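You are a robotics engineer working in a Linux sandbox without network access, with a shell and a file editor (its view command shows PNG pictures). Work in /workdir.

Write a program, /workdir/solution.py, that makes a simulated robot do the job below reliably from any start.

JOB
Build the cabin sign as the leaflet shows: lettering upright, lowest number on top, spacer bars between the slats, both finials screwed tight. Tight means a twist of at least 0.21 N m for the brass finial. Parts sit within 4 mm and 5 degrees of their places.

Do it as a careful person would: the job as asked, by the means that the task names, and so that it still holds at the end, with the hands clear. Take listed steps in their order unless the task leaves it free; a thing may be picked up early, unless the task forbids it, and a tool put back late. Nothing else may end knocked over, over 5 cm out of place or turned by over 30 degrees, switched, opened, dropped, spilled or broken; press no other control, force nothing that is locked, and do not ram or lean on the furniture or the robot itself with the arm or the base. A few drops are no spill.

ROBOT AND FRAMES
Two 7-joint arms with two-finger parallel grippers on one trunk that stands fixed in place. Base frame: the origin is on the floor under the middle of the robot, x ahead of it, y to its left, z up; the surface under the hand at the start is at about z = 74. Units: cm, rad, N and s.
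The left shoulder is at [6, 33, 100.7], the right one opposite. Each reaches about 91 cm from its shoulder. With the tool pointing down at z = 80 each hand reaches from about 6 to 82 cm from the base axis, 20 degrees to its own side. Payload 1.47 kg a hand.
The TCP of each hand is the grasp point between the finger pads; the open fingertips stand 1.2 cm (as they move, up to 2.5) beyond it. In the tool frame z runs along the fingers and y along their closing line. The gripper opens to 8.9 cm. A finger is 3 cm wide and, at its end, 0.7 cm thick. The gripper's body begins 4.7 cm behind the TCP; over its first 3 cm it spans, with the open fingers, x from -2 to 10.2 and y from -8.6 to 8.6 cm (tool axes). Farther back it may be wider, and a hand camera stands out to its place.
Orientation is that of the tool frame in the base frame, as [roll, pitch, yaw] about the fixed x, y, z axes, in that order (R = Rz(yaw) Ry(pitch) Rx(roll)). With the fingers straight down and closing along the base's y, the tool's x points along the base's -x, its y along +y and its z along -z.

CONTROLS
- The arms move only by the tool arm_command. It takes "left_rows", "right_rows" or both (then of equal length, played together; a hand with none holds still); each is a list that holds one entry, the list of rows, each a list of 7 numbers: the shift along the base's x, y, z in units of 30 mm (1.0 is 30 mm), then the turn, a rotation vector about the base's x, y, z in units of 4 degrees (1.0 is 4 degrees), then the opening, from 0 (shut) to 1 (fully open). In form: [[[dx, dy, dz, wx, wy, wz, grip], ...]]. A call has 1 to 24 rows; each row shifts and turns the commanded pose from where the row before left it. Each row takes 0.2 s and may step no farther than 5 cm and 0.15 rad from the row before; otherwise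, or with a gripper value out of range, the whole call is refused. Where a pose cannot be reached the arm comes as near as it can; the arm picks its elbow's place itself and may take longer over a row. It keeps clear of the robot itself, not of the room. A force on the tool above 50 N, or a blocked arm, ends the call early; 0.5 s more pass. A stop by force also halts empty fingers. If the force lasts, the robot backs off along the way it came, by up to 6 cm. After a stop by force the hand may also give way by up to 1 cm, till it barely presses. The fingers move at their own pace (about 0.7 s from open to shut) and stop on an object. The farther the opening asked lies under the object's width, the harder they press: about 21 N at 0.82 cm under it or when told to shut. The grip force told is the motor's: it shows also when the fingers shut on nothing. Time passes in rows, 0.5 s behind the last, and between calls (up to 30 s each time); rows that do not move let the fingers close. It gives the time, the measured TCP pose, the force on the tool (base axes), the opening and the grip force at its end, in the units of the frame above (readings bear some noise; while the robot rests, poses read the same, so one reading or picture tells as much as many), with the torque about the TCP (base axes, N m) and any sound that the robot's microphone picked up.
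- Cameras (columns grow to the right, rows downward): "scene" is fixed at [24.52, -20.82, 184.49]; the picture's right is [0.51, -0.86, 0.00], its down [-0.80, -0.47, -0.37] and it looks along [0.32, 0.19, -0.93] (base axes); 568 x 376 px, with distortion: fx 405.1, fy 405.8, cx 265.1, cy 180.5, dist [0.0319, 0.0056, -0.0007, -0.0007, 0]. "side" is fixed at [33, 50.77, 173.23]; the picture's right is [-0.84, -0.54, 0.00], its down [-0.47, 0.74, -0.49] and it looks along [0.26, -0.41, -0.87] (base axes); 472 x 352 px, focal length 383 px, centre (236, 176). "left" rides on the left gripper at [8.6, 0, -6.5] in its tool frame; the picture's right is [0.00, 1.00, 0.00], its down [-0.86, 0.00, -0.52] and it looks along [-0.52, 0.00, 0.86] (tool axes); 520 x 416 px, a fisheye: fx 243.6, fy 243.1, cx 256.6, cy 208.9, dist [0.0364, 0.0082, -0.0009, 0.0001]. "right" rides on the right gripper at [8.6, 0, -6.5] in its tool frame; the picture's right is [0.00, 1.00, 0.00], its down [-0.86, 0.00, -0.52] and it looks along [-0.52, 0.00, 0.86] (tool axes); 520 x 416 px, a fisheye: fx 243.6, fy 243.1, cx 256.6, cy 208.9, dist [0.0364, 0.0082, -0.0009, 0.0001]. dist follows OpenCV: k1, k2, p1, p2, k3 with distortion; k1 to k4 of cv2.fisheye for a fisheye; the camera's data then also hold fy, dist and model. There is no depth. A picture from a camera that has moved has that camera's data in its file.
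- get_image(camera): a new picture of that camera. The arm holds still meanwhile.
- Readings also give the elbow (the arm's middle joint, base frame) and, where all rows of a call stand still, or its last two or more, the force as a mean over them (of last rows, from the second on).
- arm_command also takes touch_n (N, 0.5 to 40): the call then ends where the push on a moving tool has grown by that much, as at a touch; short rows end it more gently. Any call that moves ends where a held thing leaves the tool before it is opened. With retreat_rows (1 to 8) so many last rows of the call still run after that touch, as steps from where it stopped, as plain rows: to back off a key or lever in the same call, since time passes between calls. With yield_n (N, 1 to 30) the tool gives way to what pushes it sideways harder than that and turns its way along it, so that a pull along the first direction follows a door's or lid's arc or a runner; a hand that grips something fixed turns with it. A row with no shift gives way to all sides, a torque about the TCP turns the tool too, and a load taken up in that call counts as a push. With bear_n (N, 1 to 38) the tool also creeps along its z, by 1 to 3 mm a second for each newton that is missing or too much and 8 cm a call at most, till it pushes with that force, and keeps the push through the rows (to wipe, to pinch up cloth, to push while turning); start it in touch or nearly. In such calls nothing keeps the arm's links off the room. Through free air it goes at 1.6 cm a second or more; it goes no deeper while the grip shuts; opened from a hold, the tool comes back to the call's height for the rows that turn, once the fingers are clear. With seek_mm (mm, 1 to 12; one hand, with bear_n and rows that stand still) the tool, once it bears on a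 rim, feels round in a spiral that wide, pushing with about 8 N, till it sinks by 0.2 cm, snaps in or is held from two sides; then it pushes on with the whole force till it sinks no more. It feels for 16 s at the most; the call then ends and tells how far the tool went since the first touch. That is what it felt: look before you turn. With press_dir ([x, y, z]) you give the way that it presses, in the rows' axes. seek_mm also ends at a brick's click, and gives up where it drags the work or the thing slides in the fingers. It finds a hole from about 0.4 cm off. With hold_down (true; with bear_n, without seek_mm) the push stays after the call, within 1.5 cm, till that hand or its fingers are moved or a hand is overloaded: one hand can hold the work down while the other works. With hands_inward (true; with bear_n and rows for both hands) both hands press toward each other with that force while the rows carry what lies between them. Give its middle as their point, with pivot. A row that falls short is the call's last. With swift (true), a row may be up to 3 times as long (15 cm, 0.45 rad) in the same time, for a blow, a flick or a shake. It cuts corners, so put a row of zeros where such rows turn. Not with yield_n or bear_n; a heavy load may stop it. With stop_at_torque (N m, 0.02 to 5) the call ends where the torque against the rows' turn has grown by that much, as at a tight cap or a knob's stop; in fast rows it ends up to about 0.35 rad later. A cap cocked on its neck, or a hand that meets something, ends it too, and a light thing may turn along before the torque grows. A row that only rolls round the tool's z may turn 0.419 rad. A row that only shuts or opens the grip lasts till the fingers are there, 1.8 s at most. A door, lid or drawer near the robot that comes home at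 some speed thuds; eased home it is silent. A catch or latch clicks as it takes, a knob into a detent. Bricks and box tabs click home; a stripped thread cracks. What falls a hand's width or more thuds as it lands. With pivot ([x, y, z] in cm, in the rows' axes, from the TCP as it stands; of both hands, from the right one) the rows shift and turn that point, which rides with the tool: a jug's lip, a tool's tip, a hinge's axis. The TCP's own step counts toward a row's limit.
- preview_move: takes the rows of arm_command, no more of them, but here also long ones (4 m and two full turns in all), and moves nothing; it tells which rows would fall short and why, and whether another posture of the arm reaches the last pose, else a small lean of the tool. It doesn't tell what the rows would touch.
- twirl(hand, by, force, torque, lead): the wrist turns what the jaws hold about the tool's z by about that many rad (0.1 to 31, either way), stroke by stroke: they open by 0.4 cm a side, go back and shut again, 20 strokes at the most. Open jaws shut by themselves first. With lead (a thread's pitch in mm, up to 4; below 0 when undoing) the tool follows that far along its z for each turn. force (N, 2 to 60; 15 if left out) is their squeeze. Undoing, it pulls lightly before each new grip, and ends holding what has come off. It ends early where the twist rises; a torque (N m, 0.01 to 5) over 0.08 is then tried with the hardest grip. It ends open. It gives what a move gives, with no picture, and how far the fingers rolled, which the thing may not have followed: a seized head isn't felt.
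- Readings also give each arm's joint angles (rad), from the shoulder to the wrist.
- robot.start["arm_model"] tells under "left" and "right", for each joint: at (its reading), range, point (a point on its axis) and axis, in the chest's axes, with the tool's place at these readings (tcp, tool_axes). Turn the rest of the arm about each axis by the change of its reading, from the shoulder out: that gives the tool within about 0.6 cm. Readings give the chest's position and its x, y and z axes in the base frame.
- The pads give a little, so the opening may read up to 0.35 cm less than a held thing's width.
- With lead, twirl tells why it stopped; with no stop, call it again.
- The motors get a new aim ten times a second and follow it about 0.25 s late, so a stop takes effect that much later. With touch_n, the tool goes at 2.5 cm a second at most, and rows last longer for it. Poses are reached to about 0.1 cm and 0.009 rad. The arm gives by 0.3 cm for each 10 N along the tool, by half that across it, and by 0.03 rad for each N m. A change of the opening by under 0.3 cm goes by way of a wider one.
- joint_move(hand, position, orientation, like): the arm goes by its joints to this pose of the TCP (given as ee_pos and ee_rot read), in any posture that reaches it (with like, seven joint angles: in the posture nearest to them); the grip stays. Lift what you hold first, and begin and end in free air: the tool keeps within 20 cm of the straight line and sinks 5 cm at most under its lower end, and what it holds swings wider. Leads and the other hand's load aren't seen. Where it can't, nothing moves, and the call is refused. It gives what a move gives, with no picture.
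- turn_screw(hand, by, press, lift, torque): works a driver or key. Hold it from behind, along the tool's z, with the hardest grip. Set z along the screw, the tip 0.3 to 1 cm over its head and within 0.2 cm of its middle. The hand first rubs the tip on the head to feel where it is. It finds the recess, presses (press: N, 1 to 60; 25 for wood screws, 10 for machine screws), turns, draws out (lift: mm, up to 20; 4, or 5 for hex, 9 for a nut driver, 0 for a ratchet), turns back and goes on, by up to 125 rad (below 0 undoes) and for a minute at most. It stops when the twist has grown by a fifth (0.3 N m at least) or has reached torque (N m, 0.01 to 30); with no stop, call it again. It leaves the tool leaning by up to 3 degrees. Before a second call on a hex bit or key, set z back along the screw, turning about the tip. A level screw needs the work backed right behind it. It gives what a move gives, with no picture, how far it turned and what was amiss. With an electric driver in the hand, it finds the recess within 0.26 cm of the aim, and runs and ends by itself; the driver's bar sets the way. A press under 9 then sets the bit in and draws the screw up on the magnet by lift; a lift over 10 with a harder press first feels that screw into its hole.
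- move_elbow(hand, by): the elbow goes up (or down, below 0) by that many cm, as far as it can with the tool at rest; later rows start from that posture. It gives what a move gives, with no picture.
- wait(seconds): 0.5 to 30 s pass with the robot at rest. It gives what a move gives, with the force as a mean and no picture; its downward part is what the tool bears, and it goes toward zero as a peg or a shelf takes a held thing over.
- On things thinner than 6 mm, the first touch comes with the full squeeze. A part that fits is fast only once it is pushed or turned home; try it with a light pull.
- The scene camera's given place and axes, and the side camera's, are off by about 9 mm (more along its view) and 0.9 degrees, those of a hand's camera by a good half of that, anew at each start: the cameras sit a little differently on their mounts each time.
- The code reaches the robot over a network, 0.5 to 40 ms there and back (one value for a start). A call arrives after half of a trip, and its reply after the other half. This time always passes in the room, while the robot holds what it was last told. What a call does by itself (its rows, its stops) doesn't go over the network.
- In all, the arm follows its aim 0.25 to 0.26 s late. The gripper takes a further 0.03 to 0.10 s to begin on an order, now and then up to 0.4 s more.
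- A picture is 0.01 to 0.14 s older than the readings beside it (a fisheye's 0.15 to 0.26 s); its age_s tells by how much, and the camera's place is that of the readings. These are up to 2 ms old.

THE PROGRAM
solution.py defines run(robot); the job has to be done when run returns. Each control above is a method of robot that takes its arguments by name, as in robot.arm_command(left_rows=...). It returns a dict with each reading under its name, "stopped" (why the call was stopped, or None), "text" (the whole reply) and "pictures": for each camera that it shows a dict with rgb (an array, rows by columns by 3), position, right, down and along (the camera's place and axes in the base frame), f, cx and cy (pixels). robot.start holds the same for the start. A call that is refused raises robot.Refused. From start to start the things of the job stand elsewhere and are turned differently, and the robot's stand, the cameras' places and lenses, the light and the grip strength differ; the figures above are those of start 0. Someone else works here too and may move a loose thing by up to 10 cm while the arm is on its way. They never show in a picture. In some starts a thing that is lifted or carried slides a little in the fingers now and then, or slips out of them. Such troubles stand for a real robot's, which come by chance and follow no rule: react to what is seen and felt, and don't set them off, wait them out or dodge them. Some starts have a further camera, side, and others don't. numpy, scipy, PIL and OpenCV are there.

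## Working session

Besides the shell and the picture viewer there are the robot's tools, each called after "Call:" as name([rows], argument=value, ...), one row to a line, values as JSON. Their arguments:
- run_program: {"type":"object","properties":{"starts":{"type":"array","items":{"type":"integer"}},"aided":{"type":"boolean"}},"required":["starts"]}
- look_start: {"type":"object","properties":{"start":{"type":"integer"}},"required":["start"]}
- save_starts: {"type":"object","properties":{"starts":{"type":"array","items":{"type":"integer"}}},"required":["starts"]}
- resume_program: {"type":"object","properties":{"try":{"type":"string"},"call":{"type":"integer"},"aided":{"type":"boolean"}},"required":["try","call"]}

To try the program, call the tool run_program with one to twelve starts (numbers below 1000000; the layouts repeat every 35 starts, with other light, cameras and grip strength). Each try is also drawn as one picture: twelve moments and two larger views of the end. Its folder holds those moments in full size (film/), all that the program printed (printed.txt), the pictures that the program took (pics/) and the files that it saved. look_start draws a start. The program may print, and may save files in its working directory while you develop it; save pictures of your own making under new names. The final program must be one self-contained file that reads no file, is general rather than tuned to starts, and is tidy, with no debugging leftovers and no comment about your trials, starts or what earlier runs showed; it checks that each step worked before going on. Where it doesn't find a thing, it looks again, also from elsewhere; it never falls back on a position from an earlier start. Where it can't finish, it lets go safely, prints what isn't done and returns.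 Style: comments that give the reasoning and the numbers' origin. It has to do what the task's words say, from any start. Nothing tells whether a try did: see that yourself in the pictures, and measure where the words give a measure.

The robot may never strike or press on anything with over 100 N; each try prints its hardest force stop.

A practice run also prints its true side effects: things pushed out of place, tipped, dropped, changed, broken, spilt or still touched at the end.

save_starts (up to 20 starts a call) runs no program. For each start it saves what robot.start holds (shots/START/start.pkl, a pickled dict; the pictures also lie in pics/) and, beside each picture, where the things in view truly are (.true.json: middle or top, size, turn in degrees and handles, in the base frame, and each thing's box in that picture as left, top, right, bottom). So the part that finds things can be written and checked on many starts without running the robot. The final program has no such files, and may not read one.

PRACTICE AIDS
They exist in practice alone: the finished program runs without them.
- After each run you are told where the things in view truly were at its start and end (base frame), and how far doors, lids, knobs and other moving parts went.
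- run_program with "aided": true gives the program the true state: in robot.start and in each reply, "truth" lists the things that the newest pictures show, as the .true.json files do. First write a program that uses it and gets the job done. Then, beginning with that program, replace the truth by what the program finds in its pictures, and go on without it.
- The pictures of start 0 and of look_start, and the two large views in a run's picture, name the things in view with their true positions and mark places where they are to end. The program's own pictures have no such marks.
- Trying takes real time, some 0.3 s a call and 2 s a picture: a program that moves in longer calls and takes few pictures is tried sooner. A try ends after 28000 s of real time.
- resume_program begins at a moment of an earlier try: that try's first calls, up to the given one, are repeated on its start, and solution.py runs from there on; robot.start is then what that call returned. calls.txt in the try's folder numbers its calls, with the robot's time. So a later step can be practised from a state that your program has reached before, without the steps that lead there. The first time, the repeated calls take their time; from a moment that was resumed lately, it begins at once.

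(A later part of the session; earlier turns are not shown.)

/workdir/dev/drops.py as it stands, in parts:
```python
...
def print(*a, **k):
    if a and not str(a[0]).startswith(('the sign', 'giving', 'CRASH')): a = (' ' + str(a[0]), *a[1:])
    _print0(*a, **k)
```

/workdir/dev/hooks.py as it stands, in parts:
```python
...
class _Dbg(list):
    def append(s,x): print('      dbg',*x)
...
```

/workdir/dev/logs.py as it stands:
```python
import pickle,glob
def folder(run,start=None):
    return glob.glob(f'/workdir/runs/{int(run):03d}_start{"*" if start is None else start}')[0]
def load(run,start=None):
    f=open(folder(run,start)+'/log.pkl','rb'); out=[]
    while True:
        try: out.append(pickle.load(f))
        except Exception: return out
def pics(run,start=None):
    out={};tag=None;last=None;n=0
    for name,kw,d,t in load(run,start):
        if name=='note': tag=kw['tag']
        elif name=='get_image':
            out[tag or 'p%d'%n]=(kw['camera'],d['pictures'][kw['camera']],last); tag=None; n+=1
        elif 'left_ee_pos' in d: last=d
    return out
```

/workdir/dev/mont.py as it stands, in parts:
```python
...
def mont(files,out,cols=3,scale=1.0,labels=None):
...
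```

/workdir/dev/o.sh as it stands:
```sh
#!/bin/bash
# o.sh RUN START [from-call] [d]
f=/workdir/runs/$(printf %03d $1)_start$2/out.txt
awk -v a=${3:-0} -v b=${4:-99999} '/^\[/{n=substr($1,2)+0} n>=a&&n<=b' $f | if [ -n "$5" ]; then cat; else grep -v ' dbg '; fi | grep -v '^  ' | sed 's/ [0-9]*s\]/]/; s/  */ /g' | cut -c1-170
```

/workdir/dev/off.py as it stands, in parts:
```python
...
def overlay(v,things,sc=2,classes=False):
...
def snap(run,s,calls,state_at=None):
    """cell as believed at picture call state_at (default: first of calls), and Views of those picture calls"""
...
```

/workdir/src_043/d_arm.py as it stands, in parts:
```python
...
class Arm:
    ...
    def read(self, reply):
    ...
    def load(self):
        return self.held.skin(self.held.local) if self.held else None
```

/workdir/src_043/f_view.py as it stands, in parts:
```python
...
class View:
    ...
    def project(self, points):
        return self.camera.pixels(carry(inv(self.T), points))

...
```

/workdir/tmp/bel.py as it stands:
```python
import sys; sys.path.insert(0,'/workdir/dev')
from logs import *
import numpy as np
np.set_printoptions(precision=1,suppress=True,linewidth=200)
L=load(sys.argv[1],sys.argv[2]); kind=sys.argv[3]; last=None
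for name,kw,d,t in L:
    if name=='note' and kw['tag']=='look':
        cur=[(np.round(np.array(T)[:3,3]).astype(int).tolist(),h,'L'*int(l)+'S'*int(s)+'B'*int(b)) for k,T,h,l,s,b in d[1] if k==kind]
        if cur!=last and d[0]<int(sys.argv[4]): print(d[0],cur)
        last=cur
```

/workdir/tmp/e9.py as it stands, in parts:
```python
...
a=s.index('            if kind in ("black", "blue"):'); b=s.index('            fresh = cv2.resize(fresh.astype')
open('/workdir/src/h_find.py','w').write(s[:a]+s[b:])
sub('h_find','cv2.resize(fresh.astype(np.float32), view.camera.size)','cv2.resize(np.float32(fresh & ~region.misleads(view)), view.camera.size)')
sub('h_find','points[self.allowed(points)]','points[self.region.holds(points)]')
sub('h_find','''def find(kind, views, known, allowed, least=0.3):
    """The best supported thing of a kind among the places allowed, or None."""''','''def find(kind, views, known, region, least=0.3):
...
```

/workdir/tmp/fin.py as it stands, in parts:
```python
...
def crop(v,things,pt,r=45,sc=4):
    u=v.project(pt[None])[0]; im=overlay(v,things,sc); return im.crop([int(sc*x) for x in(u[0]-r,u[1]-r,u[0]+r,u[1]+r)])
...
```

Call:
run_program(starts=[2011,2015,2022,2023,2024,2025,2026,2027,2028,2029,2030,2031])

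```text
start 2011: the program ran to its end; ended at 1385 s after 680 calls; force stops 0; side effects: none; picture: runs/043_start2011/film.png
truly, at the start (base frame, cm): sign plinth middle [64.6, 5.5, 75.8], turned 179.0 degrees; grooved post middle [52.6, -40.6, 75.7], turned -126.0 degrees; grooved post middle [53.0, -43.2, 79.1], turned -126.0 degrees; blue name slat middle [52.3, -25.0, 76.6], turned -180.0 degrees; spacer bar middle [52.3, 45.5, 76.2], turned -180.0 degrees; red name slat middle [52.3, -15.8, 76.6], turned -180.0 degrees; spacer bar middle [52.3, 41.9, 76.2], turned -180.0 degrees; black name slat middle [52.3, -29.6, 76.6], turned -180.0 degrees; spacer bar middle [52.3, 38.3, 76.2], turned -180.0 degrees; green name slat middle [52.3, -20.4, 76.6], turned -180.0 degrees; top rail middle [51.9, 22.8, 75.1], turned -22.0 degrees; brass finial middle [68.8, 44.5, 76.9], turned 90.0 degrees; brass finial middle [67.5, 38.7, 76.9], turned 101.0 degrees; slat board middle [55.8, -22.7, 75.5], turned -90.0 degrees; spacer board middle [55.8, 38.3, 74.8], turned -90.0 degrees
truly, at the end (base frame, cm): sign plinth middle [52.2, 4.4, 75.8], turned 135.0 degrees; grooved post middle [61.4, -4.7, 86.7], turned 132.0 degrees; grooved post middle [43.0, 13.6, 86.7], turned -48.0 degrees; blue name slat middle [52.1, 4.5, 79.4], turned -45.0 degrees; spacer bar middle [52.1, 4.5, 91.4], turned 136.0 degrees; red name slat middle [52.2, 4.4, 84.2], turned 136.0 degrees; spacer bar middle [52.1, 4.5, 86.6], turned 136.0 degrees; black name slat middle [52.1, 4.5, 89.0], turned 136.0 degrees; spacer bar middle [52.2, 4.5, 81.8], turned 135.0 degrees; green name slat middle [52.1, 4.5, 93.8], turned -45.0 degrees; top rail middle [52.1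, 4.5, 96.4], turned -44.0 degrees; brass finial middle [61.3, -4.7, 99.1], turned 88.0 degrees; brass finial middle [43.0, 13.6, 99.1], turned 173.0 degrees; green plaque middle [27.0, -65.0, 95.7], turned 180.0 degrees; lacquer spray can middle [-7.0, -62.0, 103.8], turned 180.0 degrees
truly, parts that move: lacquer spray button slides from 0 (shut) to 3 (open) mm: -0 at the start, -0 to -0 on the way, -0 at the end
[50] drawing the plinth 8 cm nearer
[76] drawing the plinth 15 cm nearer
[132] the post did not go in; trying again
[141] the post did not go in; trying again
[150] the post did not go in; trying again
[161] the post did not go in; trying again
[235] the post did not go in; trying again
[379] the spacer did not go in; trying again
[602] the finial is tightened to 0.33 N m
[627] the finial has been moved to a free spot
[654] the finial did not go in; trying again
[675] the finial is tightened to 0.33 N m
[678] the sign is built
[680] end; cpu 255 s, wall 1754 s

start 2015: the program ran to its end; ended at 1295 s after 630 calls; force stops 0; side effects: none; picture: runs/043_start2015/film.png
truly, at the start (base frame, cm): sign plinth middle [40.7, -6.3, 75.8], turned -103.0 degrees; grooved post middle [40.9, -50.4, 76.1], turned 80.0 degrees; grooved post middle [63.2, -11.7, 75.7], turned 167.0 degrees; blue name slat middle [37.3, -40.0, 76.6], turned -180.0 degrees; spacer bar middle [31.5, 32.8, 76.0], turned -169.0 degrees; red name slat middle [37.3, -30.8, 76.6], turned -180.0 degrees; spacer bar middle [36.6, 27.4, 76.2], turned 179.0 degrees; black name slat middle [37.3, -44.6, 76.6], turned -180.0 degrees; spacer bar middle [36.5, 23.8, 76.2], turned 179.0 degrees; green name slat middle [37.3, -35.4, 76.6], turned -180.0 degrees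; top rail middle [55.9, -2.2, 74.6], turned 88.0 degrees; brass finial middle [54.2, 31.6, 76.9], turned -14.0 degrees; brass finial middle [53.0, 23.5, 76.9], turned 89.0 degrees; slat board middle [40.8, -37.7, 75.5], turned -90.0 degrees; spacer board middle [40.0, 23.7, 74.8], turned -91.0 degrees; cabin sign leaflet middle [71.2, 24.6, 87.3], turned -90.0 degrees
truly, at the end (base frame, cm): sign plinth middle [40.7, -6.3, 75.8], turned -103.0 degrees; grooved post middle [43.6, 6.3, 86.7], turned -106.0 degrees; grooved post middle [37.8, -19.0, 86.7], turned 75.0 degrees; blue name slat middle [40.7, -6.2, 79.4], turned -103.0 degrees; spacer bar middle [40.7, -6.4, 86.6], turned -103.0 degrees; red name slat middle [40.7, -6.3, 84.2], turned -103.0 degrees; spacer bar middle [40.7, -6.3, 91.4], turned -103.0 degrees; black name slat middle [40.7, -6.3, 89.0], turned -103.0 degrees; spacer bar middle [40.7, -6.4, 81.8], turned -103.0 degrees; green name slat middle [40.7, -6.3, 93.8], turned -103.0 degrees; top rail middle [40.6, -6.4, 96.4], turned -103.0 degrees; brass finial middle [43.6, 6.3, 99.1], turned 116.0 degrees; brass finial middle [37.8, -19.0, 99.1], turned -175.0 degrees; green plaque middle [12.1, -80.0, 95.7], turned -180.0 degrees; slat board middle [40.8, -37.7, 75.5], turned -90.0 degrees
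[92] the post did not go in; trying again
[583] the finial is tightened to 0.33 N m
[624] the finial is tightened to 0.33 N m
[627] the sign is built
[629] end; cpu 218 s, wall 1623 s

start 2022: the program ran to its end; ended at 1226 s after 559 calls; force stops 0; side effects: none; picture: runs/043_start2022/film.png
truly, at the start (base frame, cm): sign plinth middle [33.8, -3.2, 75.8], turned -99.0 degrees; grooved post middle [65.3, -49.0, 75.7], turned -56.0 degrees; grooved post middle [63.1, -11.2, 75.7], turned -135.0 degrees; blue name slat middle [42.3, -35.0, 76.6], turned -180.0 degrees; spacer bar middle [41.4, 35.2, 76.2], turned 178.0 degrees; red name slat middle [44.8, -23.8, 76.6], turned 180.0 degrees; spacer bar middle [41.3, 31.6, 76.2], turned 178.0 degrees; black name slat middle [39.9, -44.4, 75.8], turned 0.0 degrees; spacer bar middle [41.2, 28.0, 76.2], turned 178.0 degrees; green name slat middle [42.3, -30.4, 76.6], turned -180.0 degrees; top rail middle [46.6, 40.8, 74.6], turned 2.0 degrees; brass finial middle [57.9, 33.6, 76.9], turned 88.0 degrees; brass finial middle [58.4, 28.4, 76.9], turned -109.0 degrees; spacer board middle [44.6, 27.9, 74.8], turned -92.0 degrees; slat board middle [45.8, -32.7, 75.5], turned -90.0 degrees; cabin sign leaflet middle [75.5, 28.3, 87.3], turned -94.0 degrees
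truly, at the end (base frame, cm): sign plinth middle [33.8, -3.2, 75.8], turned -99.0 degrees; grooved post middle [31.7, -16.0, 86.7], turned 78.0 degrees; grooved post middle [35.9, 9.6, 86.7], turned -102.0 degrees; blue name slat middle [33.8, -3.3, 79.4], turned -99.0 degrees; spacer bar middle [33.8, -3.3, 91.4], turned 81.0 degrees; red name slat middle [33.8, -3.3, 84.2], turned 81.0 degrees; spacer bar middle [33.8, -3.3, 86.6], turned -99.0 degrees; black name slat middle [33.8, -3.3, 89.0], turned 81.0 degrees; spacer bar middle [33.8, -3.3, 81.8], turned -99.0 degrees; green name slat middle [33.8, -3.2, 93.8], turned -99.0 degrees; top rail middle [33.7, -3.1, 96.4], turned -99.0 degrees; brass finial middle [35.9, 9.6, 99.1], turned -85.0 degrees; brass finial middle [31.7, -16.0, 99.1], turned -161.0 degrees; green plaque middle [17.1, -75.0, 95.7], turned -180.0 degrees
[514] the finial is tightened to 0.33 N m
[554] the finial is tightened to 0.33 N m
[557] the sign is built
[559] end; cpu 306 s, wall 1722 s

start 2023: the program ran to its end; ended at 1488 s after 826 calls; force stops 0; side effects: cabin finial is still touched; picture: runs/043_start2023/film.png
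truly, at the start (base frame, cm): sign plinth middle [39.6, 6.6, 75.8], turned 171.0 degrees; grooved post middle [46.5, -8.8, 75.7], turned 68.0 degrees; grooved post middle [32.1, -42.2, 76.1], turned 111.0 degrees; blue name slat middle [36.2, -29.6, 76.6], turned 173.0 degrees; spacer bar middle [36.8, 40.6, 76.2], turned -174.0 degrees; red name slat middle [37.4, -20.5, 76.6], turned 173.0 degrees; spacer bar middle [37.2, 37.0, 76.2], turned -174.0 degrees; black name slat middle [35.6, -34.1, 76.6], turned 173.0 degrees; spacer bar middle [37.5, 33.4, 76.2], turned -174.0 degrees; green name slat middle [36.8, -25.0, 76.6], turned 173.0 degrees; top rail middle [41.6, 28.0, 76.2], turned -174.0 degrees; brass finial middle [53.3, 41.2, 76.9], turned 96.0 degrees; brass finial middle [54.0, 35.1, 76.9], turned 96.0 degrees; spacer board middle [41.0, 33.7, 74.8], turned -84.0 degrees; slat board middle [39.9, -27.8, 75.5], turned -97.0 degrees; cabin sign leaflet middle [70.7, 32.5, 87.3], turned -92.0 degrees
truly, at the end (base frame, cm): sign plinth middle [39.6, 6.6, 75.8], turned 171.0 degrees; grooved post middle [52.6, 5.5, 86.8], turned 171.0 degrees; grooved post middle [26.8, 8.9, 86.7], turned -7.0 degrees; blue name slat middle [39.5, 6.8, 79.4], turned 172.0 degrees; spacer bar middle [39.6, 7.5, 91.4], turned 173.0 degrees; red name slat middle [39.7, 7.1, 84.2], turned 172.0 degrees; spacer bar middle [39.8, 7.2, 86.6], turned 172.0 degrees; black name slat middle [39.7, 7.4, 89.0], turned 173.0 degrees; spacer bar middle [39.6, 6.9, 81.8], turned 172.0 degrees; green name slat middle [39.8, 7.6, 93.8], turned 174.0 degrees; top rail middle [39.8, 7.8, 96.5], turned -6.0 degrees; brass finial middle [52.3, 4.3, 102.4], turned 148.0 degrees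; brass finial middle [52.7, 6.6, 99.2], turned -106.0 degrees; cabin sign leaflet middle [70.7, 32.5, 87.3], turned -92.0 degrees; slat board middle [39.9, -27.8, 75.5], turned -97.0 degrees; spacer board middle [41.0, 33.7, 74.8], turned -84.0 degrees
[193] the spacer did not go in; trying again
[303] the slat 14 did not go in; trying again
[378] the slat 12 did not go in; trying again
[464] the finial did not go in; trying again
[471] the finial did not go in; trying again
[491] the finial is tightened to 0.33 N m
[517] the finial is tightened to 0.33 N m
[620] the finial has been moved to a free spot
[681] the finial has been moved to a free spot
[809] the finial has been moved to a free spot
[826] CRASH RuntimeError('dev cap')
[826] end; cpu 285 s, wall 1979 s

start 2024: the program ran to its end; ended at 1157 s after 555 calls; force stops 0; side effects: none; picture: runs/043_start2024/film.png
truly, at the start (base frame, cm): sign plinth middle [58.7, 0.1, 75.8], turned -48.0 degrees; grooved post middle [65.1, -42.4, 76.1], turned 68.0 degrees; grooved post middle [84.3, -31.7, 75.7], turned -156.0 degrees; blue name slat middle [57.3, -30.0, 76.6], turned -180.0 degrees; spacer bar middle [57.9, 40.8, 76.2], turned -175.0 degrees; red name slat middle [57.3, -20.8, 76.6], turned -180.0 degrees; spacer bar middle [58.3, 37.2, 76.2], turned -175.0 degrees; black name slat middle [57.3, -34.6, 76.6], turned -180.0 degrees; spacer bar middle [58.6, 33.7, 76.2], turned -175.0 degrees; green name slat middle [57.3, -25.4, 76.6], turned -180.0 degrees; top rail middle [62.6, 28.2, 76.2], turned -175.0 degrees; brass finial middle [74.5, 41.4, 76.9], turned 95.0 degrees; brass finial middle [75.0, 35.2, 76.9], turned 95.0 degrees; spacer board middle [62.1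, 34.0, 74.8], turned -85.0 degrees; slat board middle [60.8, -27.7, 75.5], turned -90.0 degrees
truly, at the end (base frame, cm): sign plinth middle [50.0, 3.1, 75.8], turned -83.0 degrees; grooved post middle [51.5, -9.8, 86.7], turned 94.0 degrees; grooved post middle [48.4, 16.0, 86.7], turned -87.0 degrees; blue name slat middle [50.0, 3.0, 79.4], turned -83.0 degrees; spacer bar middle [50.0, 3.0, 91.4], turned 97.0 degrees; red name slat middle [50.0, 3.0, 84.2], turned -83.0 degrees; spacer bar middle [50.0, 3.0, 86.6], turned 97.0 degrees; black name slat middle [50.0, 3.1, 89.0], turned -83.0 degrees; spacer bar middle [50.0, 3.1, 81.8], turned 97.0 degrees; green name slat middle [50.0, 3.0, 93.8], turned -83.0 degrees; top rail middle [49.9, 3.1, 96.4], turned 97.0 degrees; brass finial middle [48.4, 16.0, 99.1], turned 75.0 degrees; brass finial middle [51.5, -9.8, 99.1], turned -108.0 degrees; green plaque middle [32.1, -70.0, 95.7], turned -180.0 degrees; lacquer spray can middle [-2.0, -67.0, 103.8], turned -180.0 degrees
truly, parts that move: lacquer spray button slides from 0 (shut) to 3 (open) mm: -0 at the start, -0 to -0 on the way, -0 at the end
[52] drawing the plinth 16 cm nearer
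[510] the finial is tightened to 0.33 N m
[549] the finial is tightened to 0.33 N m
[552] the sign is built
[555] end; cpu 181 s, wall 1448 s

start 2025: the program ran to its end; ended at 1465 s after 719 calls; force stops 0; side effects: none; picture: runs/043_start2025/film.png
truly, at the start (base frame, cm): sign plinth middle [55.0, 8.7, 75.8], turned 63.0 degrees; grooved post middle [72.3, -33.8, 85.3], turned 8.0 degrees; grooved post middle [78.9, -31.9, 76.1], turned 169.0 degrees; blue name slat middle [57.3, -25.0, 76.6], turned 180.0 degrees; spacer bar middle [57.7, 46.0, 76.2], turned -178.0 degrees; red name slat middle [57.3, -15.8, 76.6], turned 180.0 degrees; spacer bar middle [57.8, 42.4, 76.2], turned -178.0 degrees; black name slat middle [52.8, -35.9, 74.6], turned 169.0 degrees; spacer bar middle [57.9, 38.8, 76.2], turned -178.0 degrees; green name slat middle [57.3, -20.4, 76.6], turned 180.0 degrees; top rail middle [61.6, 33.2, 76.2], turned -178.0 degrees; brass finial middle [74.2, 45.6, 76.9], turned 92.0 degrees; brass finial middle [74.4, 39.4, 76.9], turned 92.0 degrees; spacer board middle [61.4, 39.0, 74.8], turned -88.0 degrees; slat board middle [60.8, -22.7, 75.5], turned -90.0 degrees
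truly, at the end (base frame, cm): sign plinth middle [55.0, 8.7, 75.8], turned 63.0 degrees; grooved post middle [49.1, -2.8, 86.7], turned 60.0 degrees; grooved post middle [60.9, 20.3, 86.7], turned -120.0 degrees; blue name slat middle [55.0, 8.7, 79.4], turned -117.0 degrees; spacer bar middle [55.0, 8.8, 91.4], turned -117.0 degrees; red name slat middle [55.0, 8.8, 84.2], turned -117.0 degrees; spacer bar middle [55.0, 8.8, 86.6], turned -117.0 degrees; black name slat middle [55.0, 8.8, 89.0], turned -117.0 degrees; spacer bar middle [55.0, 8.7, 81.8], turned 63.0 degrees; green name slat middle [55.0, 8.8, 93.8], turned -117.0 degrees; top rail middle [55.1, 8.8, 96.4], turned -117.0 degrees; brass finial middle [49.1, -2.7, 99.1], turned -59.0 degrees; brass finial middle [60.9, 20.3, 99.1], turned -81.0 degrees; green plaque middle [32.0, -65.0, 95.7], turned 180.0 degrees; lacquer spray can middle [-2.0, -62.0, 103.8], turned 180.0 degrees
truly, parts that move: lacquer spray button slides from 0 (shut) to 3 (open) mm: -0 at the start, -0 to -0 on the way, -0 at the end
[230] the post has been moved to a free spot
[662] the finial is tightened to 0.33 N m
[691] the finial did not go in; trying again
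[712] the finial is tightened to 0.33 N m
[715] the sign is built
[717] end; cpu 257 s, wall 1800 s

start 2026: the program ran to its end; ended at 1533 s after 712 calls; force stops 0; side effects: none; picture: runs/043_start2026/film.png
truly, at the start (base frame, cm): sign plinth middle [47.5, 7.1, 75.8], turned -171.0 degrees; grooved post middle [42.4, -14.4, 75.7], turned 38.0 degrees; grooved post middle [69.8, -23.0, 75.7], turned 20.0 degrees; blue name slat middle [45.2, -34.9, 76.6], turned 174.0 degrees; spacer bar middle [48.8, 36.4, 76.2], turned 175.0 degrees; red name slat middle [46.1, -25.7, 76.6], turned 174.0 degrees; spacer bar middle [48.5, 32.9, 76.2], turned 175.0 degrees; black name slat middle [44.8, -39.5, 76.6], turned 174.0 degrees; spacer bar middle [48.1, 29.3, 76.2], turned 175.0 degrees; green name slat middle [45.7, -30.3, 76.6], turned 174.0 degrees; top rail middle [51.1, 23.2, 76.2], turned 175.0 degrees; brass finial middle [65.1, 34.0, 76.9], turned 85.0 degrees; brass finial middle [64.6, 27.8, 76.9], turned 85.0 degrees; spacer board middle [51.6, 29.0, 74.8], turned -95.0 degrees; slat board middle [48.9, -32.9, 75.5], turned -96.0 degrees; cabin sign leaflet middle [81.2, 27.7, 87.3], turned -92.0 degrees
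truly, at the end (base frame, cm): sign plinth middle [47.5, 7.1, 75.8], turned -171.0 degrees; grooved post middle [60.4, 9.1, 86.7], turned -174.0 degrees; grooved post middle [34.7, 5.0, 86.7], turned 7.0 degrees; blue name slat middle [47.4, 7.1, 79.4], turned -171.0 degrees; spacer bar middle [47.6, 7.0, 91.4], turned -171.0 degrees; red name slat middle [47.5, 7.0, 84.2], turned -171.0 degrees; spacer bar middle [47.4, 7.0, 86.6], turned -171.0 degrees; black name slat middle [47.6, 7.0, 89.0], turned -171.0 degrees; spacer bar middle [47.6, 7.1, 81.8], turned -171.0 degrees; green name slat middle [47.6, 7.0, 93.8], turned -171.0 degrees; top rail middle [47.5, 7.0, 96.4], turned -171.0 degrees; brass finial middle [34.7, 4.9, 99.1], turned 96.0 degrees; brass finial middle [60.4, 9.0, 99.1], turned 123.0 degrees; green plaque middle [22.1, -75.0, 95.7], turned -180.0 degrees
[235] the spacer did not go in; trying again
[532] the finial is tightened to 0.33 N m
[627] the finial has been moved to a free spot
[650] the finial has been moved to a free spot
[677] the finial did not go in; trying again
[684] the finial did not go in; trying again
[705] the finial is tightened to 0.29 N m
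[708] the sign is built
[710] end; cpu 446 s, wall 1986 s

start 2027: the program ran to its end; ended at 1258 s after 599 calls; force stops 0; side effects: none; picture: runs/043_start2027/film.png
truly, at the start (base frame, cm): sign plinth middle [60.7, 6.8, 75.8], turned -160.0 degrees; grooved post middle [48.0, -13.2, 75.7], turned 105.0 degrees; grooved post middle [54.0, -42.6, 76.2], turned 129.0 degrees; blue name slat middle [57.3, -30.0, 76.6], turned -180.0 degrees; spacer bar middle [54.5, 41.4, 76.2], turned 177.0 degrees; red name slat middle [57.3, -20.8, 76.6], turned -180.0 degrees; spacer bar middle [58.1, 37.7, 76.2], turned -176.0 degrees; black name slat middle [57.3, -34.6, 76.6], turned -180.0 degrees; spacer bar middle [58.3, 34.1, 76.2], turned -176.0 degrees; green name slat middle [57.3, -25.4, 76.6], turned -180.0 degrees; top rail middle [62.2, 28.5, 76.2], turned -176.0 degrees; brass finial middle [74.4, 41.3, 76.9], turned 94.0 degrees; brass finial middle [74.8, 35.1, 76.9], turned 94.0 degrees; spacer board middle [61.8, 34.3, 74.8], turned -86.0 degrees; slat board middle [60.8, -27.7, 75.5], turned -90.0 degrees; cabin sign leaflet middle [90.8, 33.8, 87.3], turned -90.0 degrees
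truly, at the end (base frame, cm): sign plinth middle [56.9, 7.4, 75.8], turned -134.0 degrees; grooved post middle [47.9, -1.9, 86.7], turned 43.0 degrees; grooved post middle [65.9, 16.7, 86.7], turned -137.0 degrees; blue name slat middle [56.9, 7.4, 79.4], turned -134.0 degrees; spacer bar middle [57.0, 7.4, 86.6], turned -134.0 degrees; red name slat middle [56.9, 7.4, 84.2], turned -134.0 degrees; spacer bar middle [56.9, 7.4, 91.4], turned -134.0 degrees; black name slat middle [57.0, 7.4, 89.0], turned -134.0 degrees; spacer bar middle [56.9, 7.4, 81.8], turned -134.0 degrees; green name slat middle [56.9, 7.4, 93.8], turned -134.0 degrees; top rail middle [57.0, 7.4, 96.4], turned -134.0 degrees; brass finial middle [47.9, -1.9, 99.1], turned 103.0 degrees; brass finial middle [65.9, 16.7, 99.1], turned 103.0 degrees; green plaque middle [32.1, -70.0, 95.7], turned -180.0 degrees; lacquer spray can middle [-2.0, -67.0, 103.8], turned -180.0 degrees
truly, parts that move: lacquer spray button slides from 0 (shut) to 3 (open) mm: -0 at the start, -0 to -0 on the way, -0 at the end
[50] drawing the plinth 4 cm nearer
[71] drawing the plinth 8 cm nearer
[550] the finial is tightened to 0.33 N m
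[594] the finial is tightened to 0.33 N m
[597] the sign is built
[599] end; cpu 194 s, wall 1501 s

start 2028: the program ran to its end; ended at 1375 s after 673 calls; force stops 0; side effects: none; picture: runs/043_start2028/film.png
truly, at the start (base frame, cm): sign plinth middle [67.5, 14.7, 75.8], turned 68.0 degrees; grooved post middle [81.6, -26.9, 75.7], turned -27.0 degrees; grooved post middle [52.0, -5.2, 76.1], turned 79.0 degrees; blue name slat middle [57.3, -20.0, 76.6], turned -180.0 degrees; spacer bar middle [53.7, 53.4, 75.5], turned 171.0 degrees; red name slat middle [57.3, -10.8, 76.6], turned -180.0 degrees; spacer bar middle [57.3, 46.9, 76.2], turned -180.0 degrees; black name slat middle [60.8, -30.2, 76.4], turned -39.0 degrees; spacer bar middle [57.3, 43.3, 76.2], turned -180.0 degrees; green name slat middle [57.3, -15.4, 76.6], turned -180.0 degrees; top rail middle [60.8, 37.5, 76.2], turned -180.0 degrees; brass finial middle [75.5, 51.3, 76.9], turned 23.0 degrees; brass finial middle [73.8, 43.3, 76.9], turned 90.0 degrees; slat board middle [60.8, -17.7, 75.5], turned -90.0 degrees; spacer board middle [60.8, 43.3, 74.8], turned -90.0 degrees
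truly, at the end (base frame, cm): sign plinth middle [64.1, 15.3, 75.8], turned 71.0 degrees; grooved post middle [68.3, 27.6, 86.7], turned -112.0 degrees; grooved post middle [59.9, 3.0, 86.7], turned 68.0 degrees; blue name slat middle [64.1, 15.2, 79.4], turned 72.0 degrees; spacer bar middle [64.1, 15.3, 91.4], turned 72.0 degrees; red name slat middle [64.1, 15.3, 84.2], turned -108.0 degrees; spacer bar middle [64.1, 15.3, 86.6], turned 72.0 degrees; black name slat middle [64.1, 15.3, 89.0], turned 72.0 degrees; spacer bar middle [64.1, 15.2, 81.8], turned -108.0 degrees; green name slat middle [64.1, 15.3, 93.8], turned 72.0 degrees; top rail middle [64.1, 15.2, 96.4], turned -109.0 degrees; brass finial middle [68.3, 27.6, 99.1], turned -163.0 degrees; brass finial middle [59.9, 3.0, 99.1], turned 69.0 degrees; green plaque middle [32.1, -60.0, 95.7], turned -180.0 degrees; lacquer spray can middle [-2.0, -57.0, 103.8], turned -180.0 degrees
[51] drawing the plinth 4 cm nearer
[72] drawing the plinth 3 cm nearer
[127] the post did not go in; trying again
[548] the finial did not go in; trying again
[555] the finial did not go in; trying again
[562] the finial did not go in; trying again
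[571] the finial did not go in; trying again
[591] the finial is tightened to 0.33 N m
[618] the finial has been moved to a free spot
[644] the finial did not go in; trying again
[665] the finial is tightened to 0.33 N m
[668] the sign is built
[672] end; cpu 230 s, wall 1695 s

start 2029: the program ran to its end; ended at 1053 s after 497 calls; force stops 0; side effects: none; picture: runs/043_start2029/film.png
truly, at the start (base frame, cm): sign plinth middle [45.5, 6.7, 75.8], turned 79.0 degrees; grooved post middle [76.4, -4.3, 85.3], turned 157.0 degrees; grooved post middle [73.3, 4.8, 75.7], turned -114.0 degrees; blue name slat middle [52.3, -25.0, 76.6], turned -180.0 degrees; spacer bar middle [52.5, 47.3, 76.2], turned 178.0 degrees; red name slat middle [52.3, -15.8, 76.6], turned -180.0 degrees; spacer bar middle [52.3, 43.8, 76.2], turned 178.0 degrees; black name slat middle [58.5, -35.7, 75.0], turned 170.0 degrees; spacer bar middle [52.2, 40.2, 76.2], turned 178.0 degrees; green name slat middle [52.3, -20.4, 76.6], turned -180.0 degrees; top rail middle [55.4, 34.2, 76.2], turned 178.0 degrees; brass finial middle [68.9, 45.7, 76.9], turned 88.0 degrees; brass finial middle [68.6, 39.5, 76.9], turned 88.0 degrees; spacer board middle [55.7, 40.0, 74.8], turned -92.0 degrees; slat board middle [55.8, -22.7, 75.5], turned -90.0 degrees; cabin sign leaflet middle [85.5, 39.3, 87.3], turned -86.0 degrees
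truly, at the end (base frame, cm): sign plinth middle [45.5, 6.7, 75.8], turned 79.0 degrees; grooved post middle [47.9, 19.5, 86.7], turned -104.0 degrees; grooved post middle [43.1, -6.1, 86.7], turned 77.0 degrees; blue name slat middle [45.5, 6.6, 79.4], turned -100.0 degrees; spacer bar middle [45.4, 6.6, 91.4], turned 80.0 degrees; red name slat middle [45.4, 6.7, 84.2], turned -100.0 degrees; spacer bar middle [45.4, 6.6, 86.6], turned -100.0 degrees; black name slat middle [45.4, 6.6, 89.0], turned 80.0 degrees; spacer bar middle [45.5, 6.7, 81.8], turned 79.0 degrees; green name slat middle [45.4, 6.6, 93.8], turned -100.0 degrees; top rail middle [45.5, 6.8, 96.4], turned -100.0 degrees; brass finial middle [47.9, 19.5, 99.1], turned 158.0 degrees; brass finial middle [43.1, -6.1, 99.1], turned 129.0 degrees; green plaque middle [27.1, -65.0, 95.7], turned -180.0 degrees; lacquer spray can middle [-7.0, -62.0, 103.8], turned -180.0 degrees
truly, parts that move: lacquer spray button slides from 0 (shut) to 3 (open) mm: -0 at the start, -0 to -0 on the way, -0 at the end
[449] the finial is tightened to 0.33 N m
[491] the finial is tightened to 0.33 N m
[494] the sign is built
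[497] end; cpu 149 s, wall 1329 s

start 2030: the program ran to its end; ended at 1253 s after 585 calls; force stops 0; side effects: none; picture: runs/043_start2030/film.png
truly, at the start (base frame, cm): sign plinth middle [66.9, 3.7, 75.8], turned -80.0 degrees; grooved post middle [78.9, -17.3, 85.3], turned 101.0 degrees; grooved post middle [74.5, -41.5, 75.7], turned -62.0 degrees; blue name slat middle [57.0, -29.4, 76.6], turned -180.0 degrees; spacer bar middle [58.5, 40.6, 76.2], turned -179.0 degrees; red name slat middle [57.0, -20.2, 76.6], turned -180.0 degrees; spacer bar middle [58.6, 37.0, 76.2], turned -179.0 degrees; black name slat middle [57.0, -34.0, 76.6], turned -180.0 degrees; spacer bar middle [58.6, 33.4, 76.2], turned -179.0 degrees; green name slat middle [57.0, -24.8, 76.6], turned -180.0 degrees; top rail middle [53.1, 14.3, 75.1], turned 85.0 degrees; brass finial middle [75.0, 39.9, 76.9], turned 91.0 degrees; brass finial middle [75.1, 33.7, 76.9], turned 91.0 degrees; slat board middle [60.5, -27.1, 75.5], turned -90.0 degrees
truly, at the end (base frame, cm): sign plinth middle [62.9, 4.0, 75.8], turned -98.0 degrees; grooved post middle [61.0, -8.8, 86.7], turned 79.0 degrees; grooved post middle [64.7, 16.9, 86.7], turned -101.0 degrees; blue name slat middle [62.9, 4.2, 79.4], turned -98.0 degrees; spacer bar middle [62.9, 4.1, 91.4], turned 82.0 degrees; red name slat middle [62.8, 3.9, 84.2], turned 82.0 degrees; spacer bar middle [62.9, 4.1, 86.6], turned 82.0 degrees; black name slat middle [62.8, 4.0, 89.0], turned -98.0 degrees; spacer bar middle [62.8, 3.9, 81.8], turned 82.0 degrees; green name slat middle [62.9, 4.0, 93.8], turned 82.0 degrees; top rail middle [62.9, 3.9, 96.4], turned -98.0 degrees; brass finial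 middle [61.0, -8.8, 99.1], turned 99.0 degrees; brass finial middle [64.7, 16.9, 99.1], turned -82.0 degrees; green plaque middle [32.1, -70.0, 95.7], turned -180.0 degrees; lacquer spray can middle [-2.0, -67.0, 103.8], turned -180.0 degrees
truly, parts that move: lacquer spray button slides from 0 (shut) to 3 (open) mm: -0 at the start, -0 to -0 on the way, -0 at the end
[61] drawing the plinth 8 cm nearer
[513] the finial is tightened to 0.33 N m
[540] the finial has been moved to a free spot
[580] the finial is tightened to 0.33 N m
[583] the sign is built
[585] end; cpu 221 s, wall 1535 s

start 2031: the program ran to its end; ended at 1280 s after 631 calls; force stops 0; side effects: none; picture: runs/043_start2031/film.png
truly, at the start (base frame, cm): sign plinth middle [48.1, 5.2, 75.8], turned -25.0 degrees; grooved post middle [68.2, -12.9, 75.7], turned -70.0 degrees; grooved post middle [72.9, -36.8, 75.8], turned 26.0 degrees; blue name slat middle [47.3, -35.0, 76.6], turned -180.0 degrees; spacer bar middle [46.4, 35.0, 76.2], turned -179.0 degrees; red name slat middle [47.3, -25.8, 76.6], turned -180.0 degrees; spacer bar middle [46.3, 32.4, 76.2], turned -179.0 degrees; black name slat middle [57.9, -44.3, 75.8], turned -171.0 degrees; spacer bar middle [46.4, 28.8, 76.2], turned -179.0 degrees; green name slat middle [47.3, -30.4, 76.6], turned -180.0 degrees; top rail middle [50.0, 23.1, 76.2], turned -179.0 degrees; brass finial middle [62.8, 35.4, 76.9], turned 91.0 degrees; brass finial middle [62.9, 29.2, 76.9], turned 91.0 degrees; spacer board middle [49.9, 28.9, 74.8], turned -89.0 degrees; slat board middle [50.8, -32.7, 75.5], turned -90.0 degrees; cabin sign leaflet middle [79.8, 29.0, 87.3], turned -92.0 degrees
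truly, at the end (base frame, cm): sign plinth middle [48.1, 5.2, 75.8], turned -25.0 degrees; grooved post middle [59.9, -0.3, 86.7], turned 152.0 degrees; grooved post middle [36.3, 10.7, 86.7], turned -28.0 degrees; blue name slat middle [48.0, 5.3, 79.4], turned 155.0 degrees; spacer bar middle [48.2, 5.2, 91.4], turned 155.0 degrees; red name slat middle [48.1, 5.2, 84.2], turned 155.0 degrees; spacer bar middle [48.1, 5.2, 86.6], turned 155.0 degrees; black name slat middle [48.1, 5.2, 89.0], turned 155.0 degrees; spacer bar middle [48.0, 5.3, 81.8], turned 155.0 degrees; green name slat middle [48.1, 5.2, 93.8], turned -25.0 degrees; top rail middle [48.2, 5.2, 96.4], turned 155.0 degrees; brass finial middle [36.3, 10.8, 99.1], turned 133.0 degrees; brass finial middle [59.9, -0.3, 99.1], turned -111.0 degrees; green plaque middle [22.1, -75.0, 95.7], turned -180.0 degrees
[146] the post did not go in; trying again
[532] the finial is tightened to 0.33 N m
[597] the finial did not go in; trying again
[604] the finial did not go in; trying again
[625] the finial is tightened to 0.33 N m
[628] the sign is built
[631] end; cpu 199 s, wall 1589 s
```

```bash
cd /workdir && dev/o.sh 42 2023 405 640 | cut -c1-200
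```

```text
awk: fatal: cannot open file `/workdir/runs/042_start2023/out.txt' for reading: No such file or directory
```

```bash
cd /workdir && dev/o.sh 43 2023 405 640 | cut -c1-200
```

```text
[412] off [0.24 0.01 2.2 ] [ 0.23 -0.04 2.23] turn [0.02 0.08 0.12] hold [-0.06 0.03 2.19] mouths [52.31 4.59] [26.62 8.67]
[416] off [0.06 0.06 0.56] [ 0.04 -0.06 0.59] turn [-0.09 0.06 0.27] hold [-0.13 0.02 2.21] mouths [52.31 4.52] [26.64 8.61]
[417] at 0.3 [-0.1 0.02 0.33] [-0.08 0.13 0.34]
[418] entered [-0.11 -0.02 -0.65] [-0.09 0.09 -0.64] [ 0.3 0.1 -0.6]
[421] off [-0.06 -0.06 -0.68] [-0.04 0.07 -0.68] turn [ 0.04 0. -0.28] hold [-0.09 0.03 2.2 ] mouths [52.32 4.53] [26.65 8.62]
[423] seat [ 1.2 -0.5 -0.3] [-0.09 0.05 -0.02]
[428] built True [-0.16 -0.05 -0.04] [ 0. 0.26 -0.2 ]
[428] plinth was [39.67 6.62 75.79] [ 98.84 -15.17]
[439] review plinth [39.58 6.62 75.79] True lost
[439] plinth is [39.58 6.62 75.79] [ 98.86 -15.08]
[439] == checkpoint finial
[457] off [0.07 0.02 2.18] turn [-0.19 0.03 -0.37] hold [-0.12 0.05 1.19] mouths [52.44 4.55]
[461] off [-0.02 -0.06 2.37] turn [-0.17 0.01 0.15] hold [-0.12 0.06 1.19] mouths [52.43 4.55]
[462] at 0.3 [-0.02 0.06 0.33]
[464] entered [ 0.09 0.02 -0.08] [ 0.5 -0.3 -0.9]
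[464] the finial did not go in; trying again
[468] off [ 0.1 -0.24 2.58] turn [0.18 0.27 0.1 ] hold [-0.09 0.06 1.11] mouths [52.47 4.58]
[469] at 0.3 [-0.1 0.08 0.32]
[471] entered [-0.12 0.1 0.08] [-0.5 0.2 0.1]
[471] the finial did not go in; trying again
[475] off [-0.04 -0.08 2.36] turn [0.16 0.23 0.1 ] hold [-0.11 0.05 1.19] mouths [52.47 4.58]
[476] at 0.3 [ 0.07 -0.1 0.31]
[478] entered [ 0.01 -0.05 -0.37] [-0.4 0.5 -0.3]
[482] pull 0.81 [-0.3 0.79 -3.34]
[487] plumb [ 0.13 -0.1 0.52] [ 0.06 -0.01 1.06] [ 0. -0.3 0.1]
[488] twirl None 15.708 None [ 0.03 -0.06 0.9 ]
[489] twirl the twist at the wrist rose to the torque asked for 17.209 None [-0.01 0.05 0.68]
[491] the finial is tightened to 0.33 N m
[494] built False [0.11 0.59 0.11] [ 0. -0.94 -0. ]
[494] the finial is not seen to sit in its place
[509] review finial [52.38 5.42 99.91] False lost
[509] == checkpoint finial
[514] plumb [-0.03 0.83 0.17] [0.06 0.06 0.94] [ 0.6 1.3 -1.5]
[515] twirl the twist at the wrist rose to the torque asked for 0.035 None [0.19 0.04 0.79]
[517] the finial is tightened to 0.33 N m
[521] built False [ 0.1 0.51 -0.39] [ 0. 4.19 -0. ]
[521] the finial is not seen to sit in its place
[535] review finial [52.51 5.1 99.35] False lost finial
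[568] review finial [53.19 41.34 77.55] True lost
[568] == checkpoint finial
[584] the rail is not where it was
[600] review plinth [39.5 6.61 75.79] True lost
[600] == checkpoint finial
[607] off [-0.25 1.97 2.73] turn [-24.46 -6.86 -0.12] hold [ 0.11 -0.04 0.89] mouths [52.34 3.98]
[607] the finial is not held the right way
[620] the finial has been moved to a free spot
[620] == checkpoint finial
[636] the rail is not where it was
```

```bash
cd /workdir && export OMP_NUM_THREADS=1 && sed -n '484,524p' runs/043_start2023/calls.txt | awk '{printf "%s:%s ", $1,$4}'; cat > tmp/q7.py <<'E'
exec(open('/workdir/dev/off.py').read())
L=load(43,2023); n=0
for name,kw,d,t in L[1:]:
    if name=='note' or 'refused' in d: continue
    n+=1
    if 483<=n<=492 or 511<=n<=518:
        if name!='get_image': print(n,name,d['left_ee_pos'],d['left_ee_rot'],d['left_contact_force'],d['left_moment'],d['left_finger_gap'],d.get('heard'))
ims=[]
for calls in ([493,494],[520,521]):
    c,vs=snap(43,2023,calls)
    for v in vs:
        uv=v.project(np.array([[52.44,4.57,97.]]))[0]*2; im=overlay(v,[t for t in c.things if t.built],2)
        ims.append(im.crop((int(uv[0]-250),int(uv[1]-200),int(uv[0]+250),int(uv[1]+300))))
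mont(ims,'tmp/a.png',4,.8)
E
python tmp/q7.py
```

```text
484:arm_command 485:arm_command 486:arm_command 487:arm_command 488:twirl 489:twirl 490:arm_command 491:arm_command 492:wait 493:get_image 494:get_image 495:wait 496:wait 497:joint_move 498:joint_move 499:joint_move 500:arm_command 501:wait 502:get_image 503:joint_move 504:joint_move 505:wait 506:get_image 507:joint_move 508:wait 509:get_image 510:joint_move 511:arm_command 512:arm_command 513:arm_command 514:arm_command 515:twirl 516:arm_command 517:arm_command 518:wait 519:get_image 520:wait 521:get_image 522:wait 523:wait 524:joint_move 483 arm_command [52.48, 4.48, 101.4] [-3.141, 0.002, 2.972] [-0.6, 0.0, 1.7] [0.06, 0.02, 0.0] 2.81 None
484 arm_command [52.43, 4.48, 101.25] [-3.141, 0.002, 2.972] [0.1, -0.4, -1.1] [-0.01, 0.0, -0.02] 4.46 None
485 arm_command [52.56, 4.51, 100.73] [-3.141, 0.002, 2.972] [0.3, 0.6, -0.4] [-0.02, -0.03, 0.01] 4.46 None
486 arm_command [52.58, 4.55, 100.74] [-3.136, -0.003, 2.972] [-0.4, 0.7, -0.2] [-0.01, -0.02, 0.0] 2.8 None
487 arm_command [52.54, 4.59, 100.76] [-3.135, -0.002, 2.972] [0.0, -0.3, 0.1] [-0.07, -0.11, 0.01] 2.8 None
488 twirl [52.51, 4.54, 100.6] [-3.138, -0.002, 2.962] [-0.3, -0.8, 0.1] [0.0, -0.01, 0.0] 4.15 None
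489 twirl [52.47, 4.65, 100.38] [-3.131, 0.002, -0.869] [0.3, 0.3, -0.7] [-0.02, -0.01, 0.01] 4.15 None
490 arm_command [52.47, 4.65, 100.38] [-3.131, 0.002, -0.869] [-0.1, -0.2, 0.0] [0.02, 0.01, 0.0] 4.44 None
491 arm_command [52.5, 4.69, 107.34] [-3.131, 0.002, -0.869] [-0.8, -0.2, 0.4] [0.04, 0.01, 0.07] 4.44 None
492 wait [52.48, 4.69, 107.39] [-3.131, 0.002, -0.869] [-0.7, 1.1, 1.2] [0.0, -0.01, 0.02] 4.44 None
511 arm_command [52.4, 4.55, 104.0] [-3.14, 0.002, 1.833] [0.3, 0.8, -0.1] [-0.01, -0.02, 0.0] 4.53 None
512 arm_command [52.55, 5.44, 100.61] [-3.14, 0.002, 1.833] [0.3, -0.9, -0.1] [0.01, -0.01, 0.01] 4.53 None
513 arm_command [52.54, 5.44, 100.55] [3.141, 0.002, 1.833] [-0.7, 0.2, 0.2] [-0.01, -0.05, -0.04] 2.77 None
514 arm_command [52.51, 4.61, 100.6] [3.136, -0.002, 1.831] [0.6, 1.3, -1.5] [0.03, -0.08, -0.06] 2.77 None
515 twirl [52.64, 4.59, 100.45] [3.137, 0.0, 1.728] [0.4, 0.3, 0.7] [-0.02, 0.0, -0.02] 4.17 None
516 arm_command [52.64, 4.59, 100.45] [3.137, 0.0, 1.728] [-0.4, 0.3, 0.3] [-0.01, 0.0, -0.03] 4.47 None
517 arm_command [52.52, 4.6, 107.54] [3.137, 0.0, 1.728] [0.5, 0.1, -0.1] [0.01, 0.01, -0.01] 4.47 None
518 wait [52.52, 4.6, 107.53] [3.137, 0.0, 1.728] [0.3, 0.1, 0.0] [0.03, -0.01, 0.0] 4.47 None
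```

View /workdir/tmp/a.png

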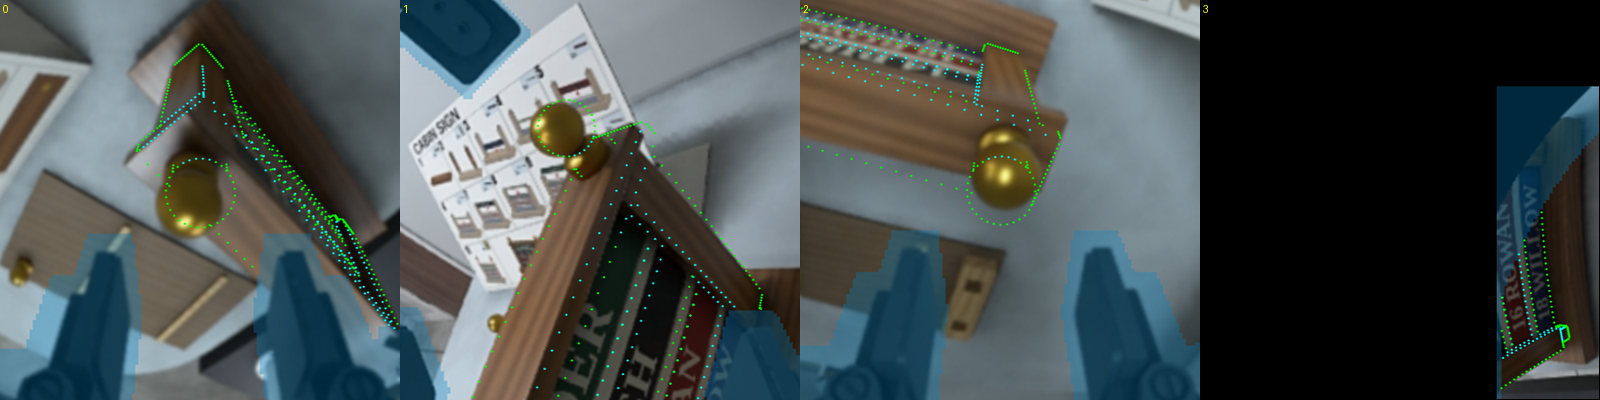

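```bash
cd /workdir && export OMP_NUM_THREADS=1 && sed -n '/^class Place/,$p' src/j_grasp.py; python tmp/bel.py 43 2023 finial 600 | tail -12; for f in runs/04[0-3]_*/out.txt runs/038_*/out.txt; do grep -A12 "is tightened" $f | grep "built" | sed "s/.*built/$(echo $f | sed 's/runs.//; s/_start/:/; s/.out.txt//')/; s/\] *\[.*//; s/\[//" ; done | awk '{r=sqrt($3*$3+$4*$4); printf "%.2f %s %s %s %s %s\n", r,$1,$2,$3,$4,$5}' | sort -rn | awk 'NR<=14{print} END{print NR}'
```

```text
class Place:
    """Where a part is to go: its pose, and from how high it comes straight down."""
    hover, screwed = 6.0, False

    def __init__(self, local, cost=0.0):
        self.local, self.cost = local, cost

    @property
    def T(self):
        return self.local

    def tool(self, part, height):
        """The tool's pose that puts the part in its fingers so high above the place."""
        return shifted(self.T @ inv(part.local), height * Z)


class Joint(Place):
    """A place in the sign. It goes with the parts that are there already (mates): each offers
    a mortise, groove or stud at the point mouth of its own frame. The seat's pose is local,
    counted from midway between the mouths, and the part enters them from entry cm above it."""

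    def __init__(self, mates, mouth, local, entry, screwed=False):
        super().__init__(local)
        self.mates, self.mouth, self.entry, self.screwed = mates, mouth, entry, screwed
        # What goes into the grooves has to pass the studs beside them first.
        self.hover = entry + (STUD_LENGTH if entry > STUD_LENGTH else 0) + 2.2

    @property
    def mouths(self):
        return np.array([carry(mate.T, self.mouth) for mate in self.mates])

    @property
    def T(self):
        mouths = self.mouths
        along = mouths[1] - mouths[0] if len(mouths) > 1 else self.mates[0].T[:3, 0]
        return pose(mouths.mean(0), axes(Z, along)) @ self.local

    def misses(self, part):
        """How far from each mouth the spot of a part is that has to enter it."""
        return carry(part.T @ inv(shifted(self.T, self.entry * Z)), self.mouths) - self.mouths

    def seats(self, part):
        """Whether a part sits here within the job's 4 mm and 5 degrees."""
        shift, turn = apart(part.T, self.T)
        return shift < 0.4 and (turn < 5 * DEG or self.screwed)
5 []
38 [([53, 41, 78], None, 'L'), ([54, 35, 78], None, 'L')]
53 [([53, 41, 78], None, 'LS'), ([54, 35, 78], None, 'LS')]
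455 [([53, 41, 78], None, 'LS'), ([0, 0, 1], 'left', 'S')]
493 [([53, 41, 78], None, 'LS'), ([52, 5, 100], None, 'SB')]
502 [([53, 41, 78], None, 'LS'), ([53, 5, 100], None, '')]
519 [([53, 41, 78], None, 'LS'), ([52, 5, 100], None, 'B')]
527 [([53, 41, 78], None, 'LS'), ([53, 5, 99], None, '')]
571 [([53, 41, 78], None, 'LS'), ([53, 41, 78], None, 'LS')]
582 [([0, 0, 1], 'left', 'S'), ([53, 41, 78], None, 'LS')]
0.60 043:2023 False 0.11 0.59 0.11
0.60 042:2017 False 0.6 -0.02 0.05
0.52 043:2023 False 0.1 0.51 -0.39
0.37 038:1081 True 0.01 -0.37 0.02
0.34 043:2025 True -0.33 0.09 0.12
0.34 042:2014 True -0.26 0.22 0.07
0.34 041:2008 True -0.03 -0.34 -0.08
0.30 038:1078 True 0.17 0.25 0.08
0.26 040:1082 True 0.06 -0.25 -0.05
0.22 042:2012 True -0.01 0.22 0.06
0.22 041:2009 True 0. -0.22 0.09
0.22 041:1084 True -0.2 -0.08 0.19
0.21 040:151 True -0.17 -0.12 0.11
0.20 042:2017 True 0.2 -0.02 0.13
161
```

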